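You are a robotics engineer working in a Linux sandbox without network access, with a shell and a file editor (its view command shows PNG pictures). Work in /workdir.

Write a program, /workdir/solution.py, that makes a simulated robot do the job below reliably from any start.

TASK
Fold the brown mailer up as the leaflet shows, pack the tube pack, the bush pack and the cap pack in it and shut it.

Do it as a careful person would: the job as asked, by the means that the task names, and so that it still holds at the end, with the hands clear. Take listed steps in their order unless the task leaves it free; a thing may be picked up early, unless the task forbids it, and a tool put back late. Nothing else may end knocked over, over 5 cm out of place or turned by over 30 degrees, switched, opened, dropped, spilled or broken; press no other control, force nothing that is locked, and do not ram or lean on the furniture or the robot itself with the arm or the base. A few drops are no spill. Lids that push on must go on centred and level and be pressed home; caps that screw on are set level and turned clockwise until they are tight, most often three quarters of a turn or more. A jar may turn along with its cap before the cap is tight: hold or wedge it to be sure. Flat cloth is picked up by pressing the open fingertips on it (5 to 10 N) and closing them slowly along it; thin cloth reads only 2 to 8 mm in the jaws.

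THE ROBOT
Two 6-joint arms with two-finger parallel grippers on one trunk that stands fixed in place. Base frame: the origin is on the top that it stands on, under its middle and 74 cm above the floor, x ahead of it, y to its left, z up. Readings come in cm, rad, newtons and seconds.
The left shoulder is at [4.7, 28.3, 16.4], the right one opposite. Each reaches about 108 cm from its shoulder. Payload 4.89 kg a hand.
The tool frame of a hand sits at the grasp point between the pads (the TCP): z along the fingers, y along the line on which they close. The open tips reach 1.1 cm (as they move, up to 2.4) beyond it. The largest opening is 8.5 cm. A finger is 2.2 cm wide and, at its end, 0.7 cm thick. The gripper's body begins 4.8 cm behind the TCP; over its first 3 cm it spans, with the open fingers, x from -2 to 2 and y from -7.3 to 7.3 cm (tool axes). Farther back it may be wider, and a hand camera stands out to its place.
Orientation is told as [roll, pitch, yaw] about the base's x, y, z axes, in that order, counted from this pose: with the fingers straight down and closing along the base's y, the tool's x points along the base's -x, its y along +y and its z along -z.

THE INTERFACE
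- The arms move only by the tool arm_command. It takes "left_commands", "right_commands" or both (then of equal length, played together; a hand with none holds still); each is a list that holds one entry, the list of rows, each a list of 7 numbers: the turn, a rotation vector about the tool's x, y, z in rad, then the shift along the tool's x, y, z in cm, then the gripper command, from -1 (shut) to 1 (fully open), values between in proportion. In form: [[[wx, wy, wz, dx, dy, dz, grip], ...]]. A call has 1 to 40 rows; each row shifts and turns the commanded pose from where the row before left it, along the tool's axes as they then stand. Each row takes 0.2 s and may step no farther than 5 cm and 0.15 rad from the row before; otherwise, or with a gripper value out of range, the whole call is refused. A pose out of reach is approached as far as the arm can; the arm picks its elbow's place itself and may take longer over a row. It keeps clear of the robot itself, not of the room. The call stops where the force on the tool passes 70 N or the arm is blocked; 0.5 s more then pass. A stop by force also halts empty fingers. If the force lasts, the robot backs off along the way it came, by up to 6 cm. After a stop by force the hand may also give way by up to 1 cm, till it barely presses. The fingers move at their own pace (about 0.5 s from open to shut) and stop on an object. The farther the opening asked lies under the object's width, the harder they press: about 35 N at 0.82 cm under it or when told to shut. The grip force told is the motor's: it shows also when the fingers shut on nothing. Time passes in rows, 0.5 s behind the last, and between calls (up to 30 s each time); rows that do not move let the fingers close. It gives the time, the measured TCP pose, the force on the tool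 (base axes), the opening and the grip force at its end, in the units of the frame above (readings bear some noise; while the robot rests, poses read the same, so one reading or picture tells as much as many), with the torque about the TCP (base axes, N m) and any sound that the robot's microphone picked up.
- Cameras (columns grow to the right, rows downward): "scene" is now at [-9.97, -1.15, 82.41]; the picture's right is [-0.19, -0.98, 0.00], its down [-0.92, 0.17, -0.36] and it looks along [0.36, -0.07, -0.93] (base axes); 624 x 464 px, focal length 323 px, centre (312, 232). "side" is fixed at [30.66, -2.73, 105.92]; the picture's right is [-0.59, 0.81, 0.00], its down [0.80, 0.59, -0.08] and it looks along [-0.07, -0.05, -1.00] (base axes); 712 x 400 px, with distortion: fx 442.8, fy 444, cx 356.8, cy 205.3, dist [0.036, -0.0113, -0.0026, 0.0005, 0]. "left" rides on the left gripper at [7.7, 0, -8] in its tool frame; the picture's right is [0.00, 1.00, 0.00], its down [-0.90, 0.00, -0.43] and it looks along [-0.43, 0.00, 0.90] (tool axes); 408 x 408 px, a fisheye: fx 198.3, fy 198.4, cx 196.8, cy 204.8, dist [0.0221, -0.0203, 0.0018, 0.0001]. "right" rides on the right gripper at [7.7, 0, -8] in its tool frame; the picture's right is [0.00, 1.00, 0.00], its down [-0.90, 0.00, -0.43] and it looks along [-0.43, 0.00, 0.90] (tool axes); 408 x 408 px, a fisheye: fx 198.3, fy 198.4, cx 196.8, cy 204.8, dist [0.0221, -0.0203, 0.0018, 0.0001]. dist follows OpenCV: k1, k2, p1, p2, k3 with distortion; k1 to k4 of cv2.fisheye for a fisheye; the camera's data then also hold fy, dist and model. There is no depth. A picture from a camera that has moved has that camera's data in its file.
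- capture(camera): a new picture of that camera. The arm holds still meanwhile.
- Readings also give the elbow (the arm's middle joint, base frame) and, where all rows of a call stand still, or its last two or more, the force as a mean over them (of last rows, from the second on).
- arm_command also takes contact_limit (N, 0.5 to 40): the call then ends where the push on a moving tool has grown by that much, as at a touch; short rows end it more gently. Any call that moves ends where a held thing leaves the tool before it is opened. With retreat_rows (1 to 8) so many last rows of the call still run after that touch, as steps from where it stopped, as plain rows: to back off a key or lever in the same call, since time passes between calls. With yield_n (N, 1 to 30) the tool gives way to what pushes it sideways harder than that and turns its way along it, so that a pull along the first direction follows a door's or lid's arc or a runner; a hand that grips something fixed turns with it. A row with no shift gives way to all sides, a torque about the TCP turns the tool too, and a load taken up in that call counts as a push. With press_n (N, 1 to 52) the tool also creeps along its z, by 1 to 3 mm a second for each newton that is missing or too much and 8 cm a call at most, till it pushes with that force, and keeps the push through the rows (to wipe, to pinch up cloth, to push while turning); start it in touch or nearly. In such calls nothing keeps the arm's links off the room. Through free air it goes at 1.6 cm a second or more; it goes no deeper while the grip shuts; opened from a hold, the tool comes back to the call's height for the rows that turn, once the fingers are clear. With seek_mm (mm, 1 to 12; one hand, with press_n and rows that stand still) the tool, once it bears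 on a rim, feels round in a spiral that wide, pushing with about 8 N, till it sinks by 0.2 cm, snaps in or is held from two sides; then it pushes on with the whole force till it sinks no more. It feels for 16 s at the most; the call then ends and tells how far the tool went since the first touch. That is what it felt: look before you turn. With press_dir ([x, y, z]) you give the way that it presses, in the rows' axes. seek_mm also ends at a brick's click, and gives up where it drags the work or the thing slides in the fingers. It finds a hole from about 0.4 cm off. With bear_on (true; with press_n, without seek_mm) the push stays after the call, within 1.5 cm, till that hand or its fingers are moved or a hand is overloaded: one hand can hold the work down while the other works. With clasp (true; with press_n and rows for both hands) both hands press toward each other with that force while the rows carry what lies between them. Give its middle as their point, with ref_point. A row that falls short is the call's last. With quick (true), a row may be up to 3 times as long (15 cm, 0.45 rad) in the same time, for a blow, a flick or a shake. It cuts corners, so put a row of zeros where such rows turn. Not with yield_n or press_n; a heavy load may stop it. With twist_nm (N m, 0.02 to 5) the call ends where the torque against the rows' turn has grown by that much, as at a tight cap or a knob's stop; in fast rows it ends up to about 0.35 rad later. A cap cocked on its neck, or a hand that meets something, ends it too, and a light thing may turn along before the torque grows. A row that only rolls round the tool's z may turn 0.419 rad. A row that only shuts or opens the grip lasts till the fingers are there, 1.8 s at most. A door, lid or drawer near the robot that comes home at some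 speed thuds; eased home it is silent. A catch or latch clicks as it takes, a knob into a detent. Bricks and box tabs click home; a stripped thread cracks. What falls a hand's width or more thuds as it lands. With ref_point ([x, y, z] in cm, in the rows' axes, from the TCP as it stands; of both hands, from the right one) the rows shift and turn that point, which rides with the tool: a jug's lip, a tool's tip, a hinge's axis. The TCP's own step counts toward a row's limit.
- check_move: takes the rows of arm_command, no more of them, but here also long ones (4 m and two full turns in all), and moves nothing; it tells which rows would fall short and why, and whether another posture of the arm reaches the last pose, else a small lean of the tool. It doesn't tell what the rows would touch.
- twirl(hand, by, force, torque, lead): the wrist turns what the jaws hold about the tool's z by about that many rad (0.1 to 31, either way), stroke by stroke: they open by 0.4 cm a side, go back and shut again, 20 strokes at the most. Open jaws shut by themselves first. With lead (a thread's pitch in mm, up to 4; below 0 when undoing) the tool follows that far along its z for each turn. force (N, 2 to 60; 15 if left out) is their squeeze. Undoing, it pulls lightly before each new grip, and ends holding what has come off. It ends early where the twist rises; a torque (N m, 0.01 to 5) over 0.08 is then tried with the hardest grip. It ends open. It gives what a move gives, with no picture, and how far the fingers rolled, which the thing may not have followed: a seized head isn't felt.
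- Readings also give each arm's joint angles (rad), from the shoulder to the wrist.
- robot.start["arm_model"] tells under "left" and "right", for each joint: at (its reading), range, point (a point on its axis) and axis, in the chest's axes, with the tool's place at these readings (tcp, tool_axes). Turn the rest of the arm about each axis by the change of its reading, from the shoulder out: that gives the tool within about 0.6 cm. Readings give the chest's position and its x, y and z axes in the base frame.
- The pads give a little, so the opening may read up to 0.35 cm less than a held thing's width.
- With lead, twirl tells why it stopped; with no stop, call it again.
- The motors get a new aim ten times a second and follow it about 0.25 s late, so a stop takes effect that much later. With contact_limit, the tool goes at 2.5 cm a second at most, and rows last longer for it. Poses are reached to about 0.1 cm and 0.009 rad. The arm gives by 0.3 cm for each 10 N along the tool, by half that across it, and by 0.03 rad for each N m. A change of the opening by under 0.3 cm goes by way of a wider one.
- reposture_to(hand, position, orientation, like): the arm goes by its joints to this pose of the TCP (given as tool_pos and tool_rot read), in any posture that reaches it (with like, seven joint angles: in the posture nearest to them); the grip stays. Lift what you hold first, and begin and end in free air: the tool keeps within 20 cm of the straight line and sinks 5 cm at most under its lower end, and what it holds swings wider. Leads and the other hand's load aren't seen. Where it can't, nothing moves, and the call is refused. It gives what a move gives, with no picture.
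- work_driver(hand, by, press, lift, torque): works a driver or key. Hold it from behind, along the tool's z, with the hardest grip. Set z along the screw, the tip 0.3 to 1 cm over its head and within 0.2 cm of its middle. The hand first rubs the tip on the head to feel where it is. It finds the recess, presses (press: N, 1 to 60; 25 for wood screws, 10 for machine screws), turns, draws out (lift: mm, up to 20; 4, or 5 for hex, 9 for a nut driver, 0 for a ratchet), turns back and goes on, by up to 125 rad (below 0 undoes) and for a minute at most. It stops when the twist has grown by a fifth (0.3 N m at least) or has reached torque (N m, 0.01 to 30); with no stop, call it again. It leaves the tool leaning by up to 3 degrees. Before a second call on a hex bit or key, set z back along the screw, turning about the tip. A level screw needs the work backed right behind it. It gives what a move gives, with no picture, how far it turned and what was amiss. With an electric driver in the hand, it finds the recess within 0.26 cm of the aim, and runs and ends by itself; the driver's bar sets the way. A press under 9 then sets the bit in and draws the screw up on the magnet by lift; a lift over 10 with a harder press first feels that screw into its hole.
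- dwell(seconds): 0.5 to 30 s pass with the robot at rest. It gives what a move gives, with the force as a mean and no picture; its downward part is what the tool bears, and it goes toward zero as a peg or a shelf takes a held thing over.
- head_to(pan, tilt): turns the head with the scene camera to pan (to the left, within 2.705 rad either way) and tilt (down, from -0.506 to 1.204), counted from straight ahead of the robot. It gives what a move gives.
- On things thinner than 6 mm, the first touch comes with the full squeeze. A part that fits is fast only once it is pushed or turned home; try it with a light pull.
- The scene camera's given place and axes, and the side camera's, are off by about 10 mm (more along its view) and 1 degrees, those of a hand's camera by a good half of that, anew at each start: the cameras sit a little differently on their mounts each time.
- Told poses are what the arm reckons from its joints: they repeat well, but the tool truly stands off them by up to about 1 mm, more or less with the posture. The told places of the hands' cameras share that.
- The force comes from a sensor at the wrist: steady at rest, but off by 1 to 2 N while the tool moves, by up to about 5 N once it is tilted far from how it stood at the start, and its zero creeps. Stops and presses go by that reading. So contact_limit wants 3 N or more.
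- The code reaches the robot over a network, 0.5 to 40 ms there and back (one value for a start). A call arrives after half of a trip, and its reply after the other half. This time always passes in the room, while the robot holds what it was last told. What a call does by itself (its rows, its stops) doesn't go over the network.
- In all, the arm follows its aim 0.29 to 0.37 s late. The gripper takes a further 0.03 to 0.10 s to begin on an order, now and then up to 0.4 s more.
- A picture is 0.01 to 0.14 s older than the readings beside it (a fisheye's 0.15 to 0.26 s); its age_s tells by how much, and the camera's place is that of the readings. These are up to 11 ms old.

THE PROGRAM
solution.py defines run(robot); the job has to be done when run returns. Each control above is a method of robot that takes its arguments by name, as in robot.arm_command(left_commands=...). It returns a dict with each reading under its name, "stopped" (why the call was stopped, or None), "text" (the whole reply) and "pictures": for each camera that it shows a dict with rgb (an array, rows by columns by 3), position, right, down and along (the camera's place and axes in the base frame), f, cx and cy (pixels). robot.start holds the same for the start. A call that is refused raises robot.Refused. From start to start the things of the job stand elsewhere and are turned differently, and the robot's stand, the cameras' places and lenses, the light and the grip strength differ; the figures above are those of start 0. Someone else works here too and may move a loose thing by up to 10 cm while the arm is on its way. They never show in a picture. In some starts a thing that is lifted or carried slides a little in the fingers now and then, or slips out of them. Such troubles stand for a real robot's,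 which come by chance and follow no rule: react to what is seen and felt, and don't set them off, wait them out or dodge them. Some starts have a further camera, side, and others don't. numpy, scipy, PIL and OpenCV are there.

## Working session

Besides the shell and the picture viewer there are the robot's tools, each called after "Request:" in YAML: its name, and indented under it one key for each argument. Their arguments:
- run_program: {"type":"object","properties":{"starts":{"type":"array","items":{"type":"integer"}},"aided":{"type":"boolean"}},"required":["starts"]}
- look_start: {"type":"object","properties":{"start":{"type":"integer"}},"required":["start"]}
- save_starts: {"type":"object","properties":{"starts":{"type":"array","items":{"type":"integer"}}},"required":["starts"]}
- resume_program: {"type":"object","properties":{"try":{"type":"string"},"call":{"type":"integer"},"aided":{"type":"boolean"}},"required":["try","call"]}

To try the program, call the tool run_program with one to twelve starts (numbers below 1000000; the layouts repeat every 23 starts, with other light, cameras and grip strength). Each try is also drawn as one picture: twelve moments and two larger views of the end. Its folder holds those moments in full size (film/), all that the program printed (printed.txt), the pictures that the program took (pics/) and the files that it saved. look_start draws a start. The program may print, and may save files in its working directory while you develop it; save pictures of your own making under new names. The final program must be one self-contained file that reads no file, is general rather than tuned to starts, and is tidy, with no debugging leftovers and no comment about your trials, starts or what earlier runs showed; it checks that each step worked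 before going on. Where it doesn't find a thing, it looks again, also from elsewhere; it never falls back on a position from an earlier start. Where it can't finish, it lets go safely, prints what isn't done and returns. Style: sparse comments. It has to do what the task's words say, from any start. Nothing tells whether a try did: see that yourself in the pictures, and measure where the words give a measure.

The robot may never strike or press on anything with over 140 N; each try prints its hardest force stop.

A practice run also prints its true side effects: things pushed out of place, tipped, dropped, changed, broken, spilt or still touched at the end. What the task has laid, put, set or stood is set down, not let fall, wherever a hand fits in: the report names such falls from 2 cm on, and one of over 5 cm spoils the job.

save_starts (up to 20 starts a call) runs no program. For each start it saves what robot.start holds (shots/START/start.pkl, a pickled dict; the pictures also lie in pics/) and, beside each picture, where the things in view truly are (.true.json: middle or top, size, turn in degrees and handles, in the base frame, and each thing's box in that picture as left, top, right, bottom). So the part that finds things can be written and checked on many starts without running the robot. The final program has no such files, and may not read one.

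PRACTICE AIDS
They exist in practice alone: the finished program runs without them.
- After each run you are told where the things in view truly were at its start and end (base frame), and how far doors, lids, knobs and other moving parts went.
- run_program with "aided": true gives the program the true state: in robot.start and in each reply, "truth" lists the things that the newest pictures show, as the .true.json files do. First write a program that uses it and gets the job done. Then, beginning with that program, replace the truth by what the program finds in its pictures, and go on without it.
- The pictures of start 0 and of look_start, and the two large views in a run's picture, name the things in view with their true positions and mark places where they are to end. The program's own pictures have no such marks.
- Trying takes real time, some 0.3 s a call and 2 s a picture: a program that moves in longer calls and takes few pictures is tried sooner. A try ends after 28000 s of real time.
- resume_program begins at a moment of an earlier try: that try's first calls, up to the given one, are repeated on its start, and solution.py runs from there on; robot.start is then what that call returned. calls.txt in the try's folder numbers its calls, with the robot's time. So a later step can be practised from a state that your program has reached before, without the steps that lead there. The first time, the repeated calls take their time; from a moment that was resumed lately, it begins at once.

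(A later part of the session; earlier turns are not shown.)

```bash
cd /workdir; md5sum solution.py; ls runs | tail -15; ls runs/073_start1020 runs/073_start1020/film | head -60; cat runs/073_start1020/printed.txt; wc -l src/*.py
```

```text
b97180c613d512a5bdd0717c9d9ab9cc  solution.py
070_start1000
071_start1003
072_start1003
073_start1012
073_start1013
073_start1014
073_start1015
073_start1016
073_start1017
073_start1018
073_start1019
073_start1020
073_start1021
073_start1022
073_start1023
runs/073_start1020:
calls.txt
film
film.png
pics
printed.txt
solution.py

runs/073_start1020/film:
00_0s.png
01_56s.png
02_126s.png
03_235s.png
04_338s.png
05_412s.png
06_486s.png
07_570s.png
08_638s.png
09_725s.png
10_770s.png
11_885s.png
Not done: pack the cap pack (the cap pack is out of reach), nor the steps after it.
  271 src/core.py
   57 src/dev.py
   51 src/fake.py
 1004 src/job.py
   87 src/see.py
  249 src/view.py
   52 src/x1.py
   16 src/x2.py
   13 src/x3.py
   25 src/x4.py
   19 src/x5.py
   17 src/x6.py
   11 src/x7.py
    5 src/x8.py
 1877 total
```

View /workdir/runs/073_start1020/film.png

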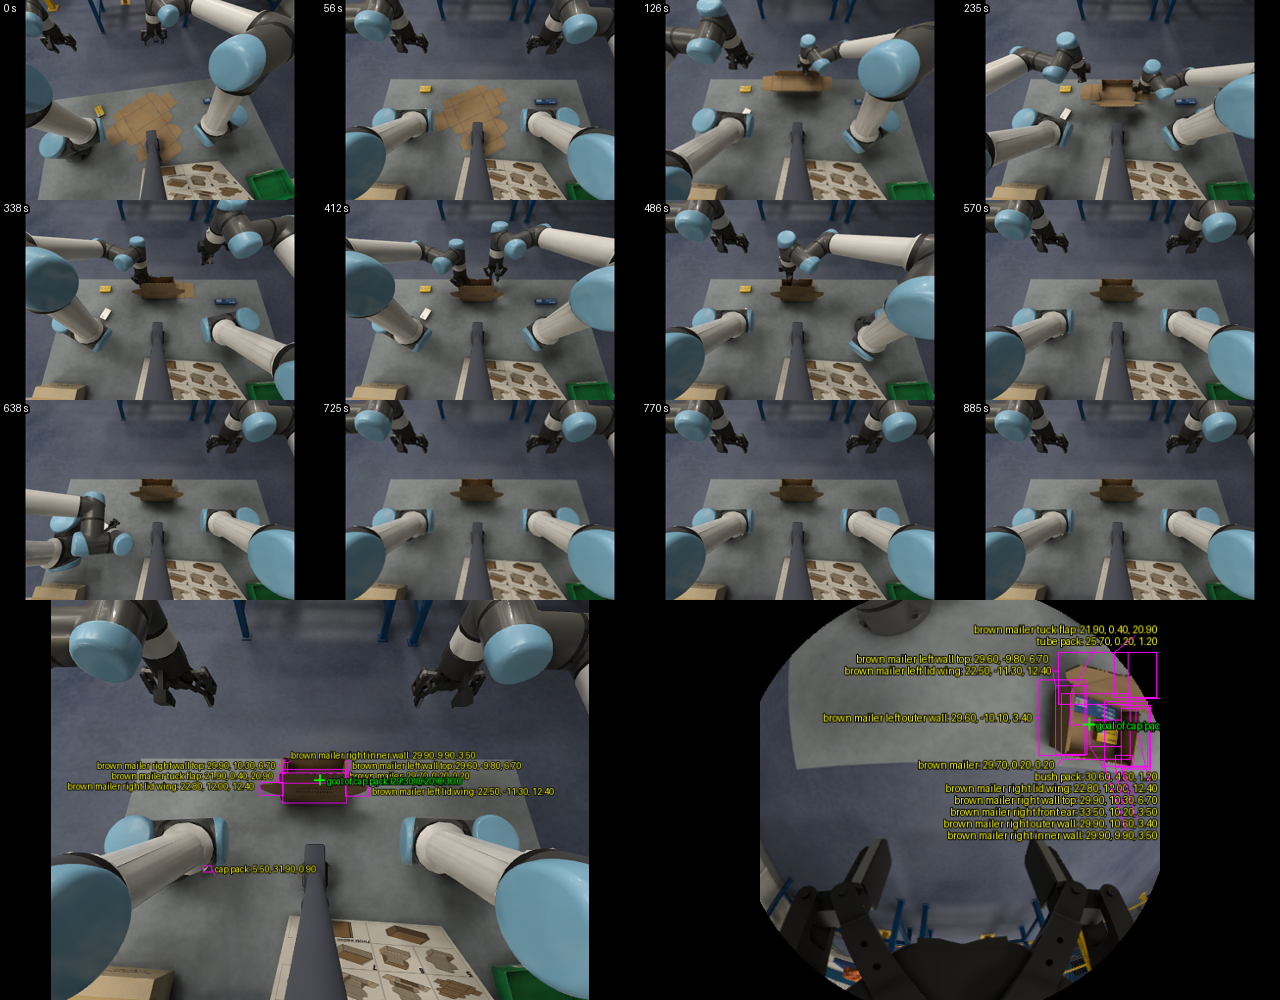

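```bash
cd /workdir; cat src/job.py | sed -n 1,520p
```

```text
# ---------------------------------------------------------------- the job

WORK, MIDWAY, NEAR = 29.5, 23, 17.5
PARKS = np.array([(38, 30, 30), (58, 30, 40), (50, 54, 36), (34, 78, 36), (8, 86, 36)], float)
GATES = np.array([(33, 24), (38, 38), (20, 21)], float)
SLOTS = {'tube': (0, -0.3), 'bush': (4.3, -1.1), 'cap': (4.3, -1.1)}


def hand(m):
    """Side m = 1 of the mailer belongs to the left hand, m = -1 to the right."""
    return 'left' if m > 0 else 'right'


def land(pose):
    """The last of the way down to the hard table top, slowly."""
    return [shifted(pose, d * UP) for d in (0.3, 0.22, 0.15, 0.1, 0.05, 0)]


def placed(state):
    return state['x'], state['y'], state['yaw']


Grip = namedtuple('Grip', 'cost cam tilt along width fits_box')


def grips(name):
    """Ways to hold a pack: the side that the camera is over, the wrist's tilt away from it, the place along the pack."""
    length, width, _ = PACKS[name]
    kinds = [(0, 0, width), (180, 0, width)]
    if length > 7.5:
        kinds += [(cam, along, width) for cam in (0, 180) for along in (-4, 4)]
    else:
        kinds += [(90, 0, length), (270, 0, length)]
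    return sorted(Grip(0.01 * abs(tilt) + 0.2 * (i > 1), cam, tilt, along, held, abs(tilt) < 20 and held == width)
                  for tilt in (0, 15, -15, 30, -30, 45) for i, (cam, along, held) in enumerate(kinds))


def outline(name, pack):
    shape = box(*PACKS[name])
    return shape.place(pack, shape.rim, shape.owner)


def park_pose(h, i=0):
    return PARKS[i] * (1, SIDE[h], 1), DOWN, 1


def way_out(h, pose, around):
    """From a pose to the nearest park, straight up or else by a gate: the room left, that park and the way."""
    options, (x, y, z) = [], pose[0]
    for gate in ((x, y), *GATES * (1, np.sign(y))):
        i = int(np.linalg.norm(PARKS[:, :2] * (1, SIDE[h]) - gate, axis=1).argmin())
        way = [pose, (A(*gate, z), *pose[1:]), (A(*gate, max(z, 30)), *pose[1:]), park_pose(h, i)]
        options.append((min(path_margin(h, way, around, -3), 1.5), i, way))
        if options[-1][0] >= min(1.5, margin(h, pose, around) - 0.1):
            break
    return max(options, key=lambda o: o[0])


class Folder:
    """The folding moves. Poses are given in the mailer's frame, mirrored for m = -1."""

    def __init__(self, robot):
        self.robot, self.bot = robot, Bot(robot)
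        self.eyes = Eyes(robot, self.bot)
        self.state, self.holds, self.clicks = {}, {}, {1: 0, -1: 0}
        self.retry, self.looked, self.home = 0, None, False

    def at(self, u, v, z, cam, az=0, lean=0, pitch=0, gap=0, m=1, where=None):
        """Fingertips at a point, the hand's camera towards cam, its wrist leaning towards az and pitched to the front."""
        if m < 0:
            u, cam, az = -u, 180 - cam, 180 - az
        x, y, yaw = where or placed(self.state)
        M, (c, s) = rot(UP, yaw), cs(az)
        R = M @ rot((-s, c, 0), lean) @ rot(X, pitch) @ rot(UP, cam + 180) @ DOWN
        return by_tips(A(x, y, 0) + M @ A(u, v, z), R, gap)

    def angle(self, crease):
        return self.state.get(crease, 0)

    def swung(self, pose, v, z, angle):
        """A pose turned forward about a line along the mailer."""
        x, y, yaw = placed(self.state)
        M = rot(UP, yaw)
        pivot, Q = A(x, y, 0) + M @ A(0, v, z), rot(M @ X, angle)
        return pivot + Q @ (pose[0] - pivot), Q @ pose[1], pose[2]

    def look(self, *unsure):
        """Bring the mailer's state up to date, unless an arm hides it; gives how far it has moved."""
        if self.looked is self.bot.last and not unsure:
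            return 0
        self.views, before = self.eyes.views(), A(*placed(self.state))
        match, state = track_mailer(self.views, self.state, unsure)
        if not unsure and overlap(self.views, self.state)[1] < (400 if match < 0.7 else 150):
            return 0
        if match < 0.55:
            raise Stuck('the mailer is not seen as expected')
        self.state, self.looked = state, self.bot.last
        return np.abs(wrap(A(*placed(state)) - before) * (1, 1, 0.3)).max()

    def approach(self, plan, z):
        """Take the hands to the poses that plan() gives, again if the mailer is no longer where it was."""
        for _ in range(3):
            self.bot.move({h: self.bot.over(h, pose, z) for h, pose in plan().items()})
            moved = self.look()
            if moved < 1:
                return
            if moved > 2.5:
                break
        raise Stuck('the mailer has moved')

    def park(self, left=0, right=0):
        """Hands go from park to park in the order of the list."""
        ways = {}
        for h, i in (('left', left), ('right', right)):
            _, j, way = way_out(h, self.bot.cmd[h], keep_off(other(h), self.bot.cmd[other(h)]))
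            ways[h] = way[1:] + [park_pose(h, k) for k in range(i, j, 1 if j > i else -1)][::-1]
        self.bot.move(ways)

    def free(self, *hands):
        for h in hands:
            if h in self.holds:
                self.holds.pop(h)()

    def withdraw(self, h):
        """Open the jaws a little and draw them back, as far as the arm has room for it."""
        p, R, _ = self.bot.pose(h)
        poses = [(p - back * R[:, 2], R, jaws(self.bot.opening(h) + 2.2)) for back in (8, 6, 4, 2, 0)]
        least = min(-0.3, margin(h, poses[-1]))
        self.bot.go(h, [poses[-1]] * 2 + [next(pose for pose in poses if margin(h, pose) >= least)], step=3)

    def off_centre(self):
        x, y, yaw = placed(self.state)
        return not -1.2 < x - WORK < 2.8 or abs(y) > 2 or abs(wrap(yaw - 90)) > 7

    # ---- lifting a flat panel by its edge

    def edge(self, hinge, out, r, m=1):
        """Poses of a finger's flat side on a panel's edge, by the panel's angle and the push in cm."""
        def pose(a, push, z=0.0):
            c, s = cs(a)
            u, v = A(*hinge) + A(*cs(out)) * (r * c + 1.1 - push + 0.2 * s)
            return self.at(u, v, z + (r - 0.008 * a) * s, out, m=m)
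        return pose

    def lift(self, h, edge, stiff=True):
        bot, force = self.bot, 14 + 3 * self.retry
        bot.go(h, [edge(0, 2.2, 1)])
        bot.go(h, [edge(0, 2.2, 0.05)] * 2, step=0.3)
        z = self.ground = bot.pose(h)[0][2] - tip_len(-1) - 0.34
        push, outward = force / 30, unit(edge(0, 0)[0] - edge(0, 1)[0])
        bot.go(h, [edge(0, 2.2, 0.7), edge(0, -0.8, 0.7)])
        bot.go(h, land(edge(0, -0.8, z)) + [edge(0, push, z)] * 2, step=0.12)
        for _ in range(4 if stiff else 0):
            felt = bot.force(h) @ outward
            if felt > 0.8 * force:
                break
            push += (force - felt) / 30 if felt > 3 else 0.45
            bot.go(h, [edge(0, push, z)] * 2, step=0.12)
        bot.go(h, [edge(a, push + 0.002 * a, z) for a in (*np.arange(1.5, 16, 2), *range(18, 89, 5))])

    def raise_flat(self, choices):
        """Pin the blank with one hand and lift a panel with the other. A choice is (crease, edge, pin point, pin camera)."""
        bot, plan = self.bot, {}

        def option(w, choice, lean):
            crease, edge, point, cam = choice
            pin = lambda z: self.at(*point, z, cam, *lean)
            room = [margin(w, edge(*x), capsules(other(w), pin(0))) for x in ((0, -1), (88, 0))] + [margin(other(w), pin(0))]
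            return min(*room, 4) + 0.1 * np.minimum(room, 4).sum(), w, crease, edge, pin

        def hover():
            leans = [(0, 0)] + [(az, 12) for az in (20, 160, 90, 270)]
            _, *plan['best'] = max((option(*o) for o in product(SIDE, choices, leans)), key=lambda o: o[0])
            w, _, edge, pin = plan['best']
            return {other(w): pin(2), w: edge(0, 2.2, 2)}

        self.approach(hover, 14)
        w, crease, edge, pin = plan['best']
        bot.go(other(w), [pin(1), pin(-1), pin(-1)], step=0.3)
        self.lift(w, edge)
        bot.move({w: [edge(88, -3), edge(88, -7.5), edge(88, -7.5, 6)], other(w): [pin(-1), pin(-1), pin(12)]}, step=3)
        self.state[crease] = 42

    # ---- moving the mailer by a raised panel

    def handle(self, hinge, out, cam):
        """Poses of the jaws round an upright panel, by the distance beyond its crease and the TCP's height."""
        def pose(d=0, z=3.6, gap=0, where=None):
            return self.at(*(A(*hinge) + d * A(*cs(out))), z - tip_len(jaws(gap)), cam, gap=gap, where=where)
        return pose

    def grab(self, h, G, idle=0):
        bot = self.bot
        self.approach(lambda: {h: G(2.4, 9.5, 8.5), other(h): park_pose(other(h), idle)}, max(13, self.summit()[2] + 4))
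        bot.go(h, [G(2.4, 3.2, 8.5)], step=3)
        bot.go(h, [G(2.1, 3.2, 5.5), G(1.1, 3.3, 3), G(0, 3.5), G(0, 3.5), G()], step=0.6)
        self.check_pinch(h)

    def check_pinch(self, h):
        if self.bot.opening(h) < 0.12:
            raise Stuck('the jaws hold no card')

    def drag(self, h, G, *places):
        self.bot.go(h, [G(where=where) for where in places], step=1.5, turn=0.06)
        self.state.update(zip(('x', 'y', 'yaw'), places[-1]))
        self.check_pinch(h)

    def drop_handle(self, h, G):
        self.bot.go(h, [G(1.6, 3.4, 5.5), G(2.4, 3.2, 8.5), G(2.4, 3.2, 8.5), G(2.4, 10, 8.5)], step=2)

    def summit(self):
        """The mailer's highest point, in its own frame."""
        P = MAILER.place({**self.state, 'x': 0, 'y': 0, 'yaw': 0}, MAILER.rim, MAILER.owner)
        return P[P[:, 2].argmax()]

    def front_handle(self, m):
        return self.handle((5 * m, -5.9), 270, 90 - 90 * m)

    def front_side(self):
        """The side whose hand takes the front wall most easily."""
        return max((1, -1), key=lambda m: margin(hand(m), self.front_handle(m)(2.4, 3.2, 8.5)))

    def square_way(self, x):
        now = placed(self.state)
        return (max(now[0], min(x, 32)), *now[1:]), (x, 0, 90)

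    def centre(self):
        if not self.off_centre():
            return
        if self.clicks[1]:
            return self.square_up(WORK)
        m = self.front_side()
        G = self.front_handle(m)
        self.free(*SIDE)
        self.grab(hand(m), G)
        self.drag(hand(m), G, *self.square_way(WORK + (1.3 if self.angle('front') < 70 else 0)))
        self.drop_handle(hand(m), G)
        self.look()

    # ---- turning a blank that lies with its lid away from the robot

    def turn_way(self, m):
        """Places of the blank while side flap m goes round by the front."""
        yaw = self.state['yaw']
        sweep = (90 - yaw) % 360 - (360 if m < 0 else 0)
        turns = np.linspace((yaw, 4 * m), (yaw + sweep, 0), 18)
        return [(17 + 8.7 * cs(a)[1], aside - 8.7 * cs(a)[0], a) for a, aside in turns]

    def raise_handle(self):
        def reach(m):
            return max(min(margin(h, self.at(u, 0, 0, 0, m=m)) for u in (17.5, 25)) for h in SIDE)

        m = max((1, -1), key=reach)
        self.raise_flat([(('inner', m), self.edge((16.83, v), 0, 6.87, m), (m * u, v), cam)
                         for v, u, cam in product((0, -1.3, 1.3), (8, 4, 0, -4), (0, 90, 180, 270))])

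    def turn_round(self):
        m = max((1, -1), key=lambda m: self.angle(('inner', m)))
        way, options = self.turn_way(m), []
        for h, cam in product(SIDE, (90, 270)):
            G = self.handle((17.51 * m, 0), 90 - 90 * m, cam)
            poses = [G(2.4, 3.2, 8.5)] + [G(where=where) for where in way]
            options.append((path_margin(h, poses, keep_off(other(h), park_pose(other(h), 1))), h, G))
        _, h, G = max(options, key=lambda o: o[0])
        self.grab(h, G, 1)
        self.drag(h, G, *self.turn_way(m))
        self.drop_handle(h, G)
        self.look()
        press = lambda u, z: self.at(u, 0, z, 90, m=m)
        self.bot.go(h, [press(19.5, 9), press(19.5, 4), press(22, 1.5), press(22.5, 0.2), press(22.5, 0.2)], step=1)
        self.bot.wait(6)
        self.bot.go(h, [press(22.5, 10)])
        self.state['inner', m] = 10
        self.park()

    # ---- front and back walls

    def raise_front(self):
        self.raise_flat([('front', self.edge((u, -5.9), 270, 6.5), (u, v), cam)
                         for u, v, cam in product((-6, -3.5, 3.5, 6), (2, 4.3), (0, 180))])

    def raise_back(self):
        """Crease the back wall by pinning it down and swinging the base over it."""
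        m = self.front_side()
        bot, w, h, G = self.bot, hand(m), hand(-m), self.front_handle(m)
        self.grab(w, G)
        self.drag(w, G, *self.square_way(36.5))
        pin = lambda z, v=11.3: self.at(5, v, z, 90, 80, 32, m=-m)
        bot.go(h, bot.over(h, pin(1.2), 14 + self.angle('back') / 3))
        bot.go(h, [pin(-0.1)] * 2, step=0.3)

        def swing(a):
            lean, (c, s) = np.interp(a, [70, 140], [0, 30]), cs(a)
            return self.at(5, 5.9 - 11.8 * c + 1.15 * cs(lean)[1], 0.15 + 11.8 * s + 1.15 * cs(lean)[0], 0, 90, lean, m=m)

        bot.go(w, [swing(a) for a in range(0, 121, 5)])
        bot.go(h, [pin(2, 13), self.at(13, 19, 5, 90, 80, 25, m=-m), self.at(15, 19, 18, 90, m=-m),
                   self.at(26, 4, 24, 90, m=-m)], step=3)
        bot.go(w, [swing(a) for a in range(125, 141, 5)])
        bot.wait(5)
        bot.go(w, [swing(a) for a in range(140, -1, -5)])
        self.state['back'] = 66
        self.drag(w, G, (WORK + 1.3, 0, 90))
        self.drop_handle(w, G)
        self.state.update(x=WORK, front=46)

    def pin_flap(self, m):
        """Pin the flat side flap m with two fingertips; the other hand waits over the other side."""
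        bot, h, pin = self.bot, hand(m), lambda z, gap=6.8: self.at(16.3, 1.3 * (m > 0), z, 270, gap=gap, m=m)
        self.free(other(h))
        self.centre()
        if h not in self.holds:
            self.approach(lambda: {h: pin(2), other(h): self.at(17, -4, 12, 0, m=-m)}, 16)
            bot.go(h, [pin(1), pin(-0.9), pin(-0.9)], step=0.3)
            self.holds[h] = lambda: bot.go(h, [pin(0.3), pin(0.8, 7.4), pin(12, 7.4)], step=3)
            self.look()
        if bot.force(h)[2] < 20:
            bot.go(h, [shifted(bot.cmd[h], UP * (bot.force(h)[2] - 33) / 30)] * 2, step=0.3)

    def set_front(self):
        """Fold the front wall well past upright, so that it springs back to upright."""
        bot, w = self.bot, 'right'
        self.pin_flap(1)

        def push(a):
            c, s = cs(a)
            if a < 90:
                return self.at(-3, -6.6 - 6.4 * c - 0.15 * s, max(0.5, 6.5 * s - 1.8), 180)
            return self.at(-3, -6.4 - 5 * c - 0.15 * s, 0.15 + 5 * s - 0.15 * c, 180)

        bot.go(w, bot.over(w, push(15), 11))
        bot.go(w, [push(a) for a in (*range(40, 151, 10), 154, 154)])
        bot.wait(5)
        bot.go(w, [push(a) for a in (*range(144, 59, -12), 60)] + [shifted(push(60), 6 * UP), self.at(-17, -4, 12, 180)])
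        self.state.update({'front': 85, ('front ear', 1): -10, ('front ear', -1): -10})

    # ---- ears and side walls

    def back_ear(self, m):
        bot, w = self.bot, hand(m)
        self.pin_flap(-m)

        def push(a):
            (c, s), gap = cs(a), np.interp(a, [0, 90, 130], [8.5, 4.5, 2.5])
            v = 6.05 - 4.2 * s + np.interp(a, [60, 110], [0, 0.4]) - gap / 2
            return self.at(11.3 + 4.2 * c + 0.15 * s, v, np.interp(a, [30, 90], [1.4, 2.3]), 0,
                           np.interp(a, [80, 130], [0, -50]), 12, gap=gap, m=m)

        behind = lambda u, v, z: self.at(u, v - 4.25, z, 0, 0, 12, gap=8.5, m=m)
        bot.go(w, bot.over(w, behind(17.5, 7, 9), 12) + [behind(16.5, 9.3, 4), behind(15.3, 9.3, 1.5)], step=4)
        bot.go(w, [push(a) for a in (*range(0, 91, 15), 100, 115, 130, 130)], step=1.5)
        bot.wait(3)
        away = [self.at(16, v, z, 0, gap=4, m=m) for v, z in ((-0.5, 3), (-1.5, 10))]
        bot.go(w, [push(a) for a in range(115, 59, -18)] + away, step=2)
        self.state.update({'back': 61, ('back ear', m): 73})

    def front_ear(self, m):
        bot, w = self.bot, hand(m)
        self.pin_flap(-m)

        def twist(a, gap=0.5, z=2.8, dv=0):
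            c, s = cs(a)
            return self.at(10 + 4.2 * c, -5.9 + 4.2 * s + dv, z, a, gap=gap, m=m)

        first = int(max(0, self.angle(('front ear', m))))
        bot.go(w, bot.over(w, twist(first, 5, 8.5, -1), 9) + [twist(first, 5, dv=-1), twist(first, 2.5, dv=-0.5)], step=4)
        bot.go(w, [twist(first)] + [twist(a) for a in (*range(first, 150, 8), 152)])
        bot.wait(4)
        bot.go(w, [twist(a) for a in range(144, 87, -8)] + [twist(88, 2), twist(88, 2), twist(88, 2, 9),
                                                           self.at(19, -2, 12, 0, m=m)])
        self.state['front ear', m] = 86

    def steady(self, m):
        """Hold the mailer by its other side while side m is creased."""
        if m > 0:
            self.pin_flap(-1)
        else:
            self.square_up(WORK)

    def crease_inner(self, m):
        self.steady(m)
        bot, w, edge = self.bot, hand(m), self.edge((16.83, -1.5), 0, 6.87, m)
        bot.go(w, bot.over(w, edge(0, 2.2, 6), 11))
        self.lift(w, edge, self.angle(('inner', m)) < 5)

        def push(a):
            c, s = cs(a)
            return self.at(18.2 + 4.8 * c + 0.15 * s, -1.7, 0.15 + 4.8 * s - 0.15 * c, 0, m=m)

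        bot.go(w, [self.at(19.5, -1.6, 6, 0, m=m)] + [push(a) for a in (*range(90, 146, 11), 150, 150)], step=2)
        bot.go(w, [self.at(u, -1.7, z, 0, m=m) for u, z in ((16, 5), (19, 5), (23.2, 4.5))], step=2)
        self.state['inner', m] = 73

    def crease_outer(self, m):
        self.steady(m)
        bot, w, edge, z = self.bot, hand(m), self.edge((10.33, -1), 0, 7.33, m), self.ground
        push, beside = 0.35 + 0.2 * self.retry, self.at(23.2, -1, 1, 0, m=m)
        bot.go(w, bot.over(w, shifted(beside, 3.5 * UP), 0) + [beside, edge(0, -1, z + 0.5)], step=2)
        bot.go(w, land(edge(0, -0.8, z)) + [edge(0, push, z)] * 2, step=0.12)
        bot.go(w, [edge(a, push + 0.002 * a, z) for a in (*np.arange(1.5, 16, 2), *range(18, 89, 5))])
        bot.go(w, [edge(88, -2), edge(88, -7), edge(88, -7, 5)], step=3)
        self.state['outer', m] = 42

    def hold_lid(self):
        """The right hand draws the lid forward and holds it, and with it the back wall, upright."""
        def pose(v, z, gap=8.5, pitch=0):
            return self.at(-4.5, v - gap / 2, z, 180, pitch=pitch, gap=gap)

        def leave():
            way = [pose(6.2, 20.5, 0, 4), pose(8.3, 20.5, 4), pose(8.3, 20.5, 4), pose(8.3, 27, 4)]
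            self.bot.go('right', way + [self.at(-22, -1, 26, 180)], step=3)

        def behind(v=21.5, z=17.5):
            _, edge, top = self.summit()
            return min(v, edge + 4), max(z, top - 3.4)

        self.free('right')
        self.centre()
        if self.retry:
            self.look('back')
        self.approach(lambda: {'right': shifted(pose(*behind()), 6.5 * UP)}, 28)
        way = [behind(), behind(17), behind(13, 19.5)] + [(6.5, 20.5, gap) for gap in (8.5, 6, 3.5, 1.5)]
        way += [(6.35, 20.5, 0)] * 2 + [(6.2, 20.25, 0, 4)] * 2
        self.bot.go('right', [pose(*x) for x in way], step=2)
        self.check_pinch('right')
        self.state['back'] = 86
        self.look()
        return leave

    def roll(self, m):
        """Roll the inner wall over the ears, keep it loosely between the pads and seat its tabs with the palm."""
        bot, w = self.bot, hand(m)
        leave_lid = self.hold_lid() if m > 0 else self.steady(m)

        def P(u, z, lean=0, gap=0.9, finger=1, v=2.5):
            (c, s), half = cs(lean), finger * max(gap, 1) / 2
            return self.at(u - half * c, v, z + half * s + 0.9, 90, 0, lean, 33, gap, m)

        def seat(u, gap, v):
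            press = lambda z: P(u, z, 0, gap, v=v)
            bot.go(w, [press(1.7)] * 2 + [press(0.3)] * 2 + [press(0)] * 2 + [press(-0.3)] * 2, step=0.2)
            depth = -0.3 - np.clip((46 - bot.force(w)[2]) / 30, 0, 1.2)
            bot.go(w, [press(depth)] * 3, step=0.1)
            if gap > 1 and bot.heard.count('click') < 2:  # Shutting the jaws slides the tabs over to their slots.
                bot.go(w, [(*bot.cmd[w][:2], jaws(cm)) for cm in (0.8, 0.8, 0.4, 0.4, 0.1, 0.1, 0.1, gap, gap)])
            bot.go(w, [press(1.7)], step=1)

        if m > 0:  # The back ear has come down on the outer wall: lifting the wall pushes it aside.
            edge = self.edge((10.33, -1), 0, 7.33)
            bot.go(w, bot.over(w, edge(25, -1.5, -1), 0) + [edge(a, 0, -1) for a in range(25, 81, 5)], step=3)
            bot.go(w, [edge(80, -2), edge(80, -7), edge(80, -7, 5)], step=3)
            self.look()
        lead = lambda *x: P(*x, finger=-1)
        bot.go(w, bot.over(w, lead(17.5, 13, 15, 7.5), 14) + [lead(17.5, 8.7, 20, 7.5)])
        way = [lead(12.5, 9.3, 33, 7.5), lead(11.3, 8.3, 35, 7.5)] + [lead(10.5, 7.5, 35, g) for g in (7.5, 6.3, 5.1, 4.1)]
        way += [P(12.1, 5.1, 35, 4.1), P(10.6, 5.1, 30, 4.6), P(10.55, 4.9, 15, 4.2), P(10.55, 4.5, 0, 3.7)]
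        bot.go(w, way, step=1, turn=0.1)
        if bot.opening(w) > 4.8:
            raise Stuck('the inner wall has not turned down')
        bot.heard = ''
        bot.go(w, [P(10.5, z, 0, gap) for z, gap in ((3.8, 2.9), (3.3, 2.2), (2.5, 1.6), (1.7, 1.6), (1.7, 0.7))], step=0.4)
        for u, gap, v in ((10.5, 0.7, 2.5), (10.6, 1.3, 2.5), (10.4, 0.7, 2.5), (10.65, 1.2, 1.8), (10.5, 0.5, 3.3)):
            if bot.heard.count('click') < 2:
                seat(u, gap, v)
        if 'click' in bot.heard:
            seat(10.5, 1.3, 2.5)
        bot.go(w, [P(10.5, 1.7, 0, 2.5)] * 3)
        self.clicks[m] = bot.heard.count('click')
        if not self.clicks[m]:
            self.state.update({('outer', m): 48, ('top', m): 33, ('inner', m): 75})
            raise Stuck('the tabs did not click')
        self.state.update(finished(m))
        if m > 0:
            self.hold_wall()
            leave_lid()
        else:
            bot.go(w, [self.wall_pose(m, 3, back) for back in (0, 0, 8)], step=3)

    def wall_pose(self, m, gap, back=0):
        return self.at(10, -0.35 * back, 3 + back, 90, pitch=20, gap=gap, m=m)

    def hold_wall(self):
        self.bot.go('left', [self.wall_pose(1, gap) for gap in (3, 1.5, 0.5, 0.5)], step=2)
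        self.holds['left'] = lambda: self.withdraw('left')
        if self.bot.opening('left') < 0.65:
            raise Stuck('the jaws do not hold the side wall')

    def square_up(self, x):
        """Hold the finished side wall with the left hand, with the mailer square in front of the robot."""
        if 'left' not in self.holds:
            self.park()
            self.approach(lambda: {'left': self.wall_pose(1, 4, 8)}, 16)
            self.bot.go('left', [self.wall_pose(1, 4)], step=2)
            self.hold_wall()
        now = A(*placed(self.state))
        if np.abs((now - (x, 0, 90)) * (1, 1, 0.3)).max() > 0.6:
            (p, R, grip), Q = self.bot.cmd['left'], rot(UP, 90 - now[2])
            self.bot.go('left', [(A(x, 0, 0) + Q @ (p - now * (1, 1, 0)), Q @ R, grip)], step=1, turn=0.06)
            self.state.update(x=x, y=0, yaw=90)
            self.look()

    # ---- lid

    def fold_tuck(self):
        bot, w = self.bot, 'right'
        self.square_up(MIDWAY)

        def twist(a, gap=0.5, back=0):
            return self.swung(self.at(-3 - 0.6 * back, 7.6, 20.6 + 0.8 * back, 180, 180, 36, gap=gap), 7.6, 18, a - 6)

        if self.retry:
            self.look('tuck')
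        first = int(max(0, self.angle('tuck')))
        bot.go(w, bot.over(w, twist(first + 6, 8.5, 7), 27) + [twist(first + 6, 8.5)])
        bot.go(w, [twist(first + 6, 4), twist(first, 1.5), twist(first)] + [twist(a) for a in (*range(first, 110, 8), 112)])
        bot.go(w, [twist(108, 0)] * 3)
        self.check_pinch(w)
        bot.go(w, [twist(a) for a in range(104, 63, -8)] + [twist(62, 2.5), twist(62, 2.5), twist(62, 2.5, 8),
```

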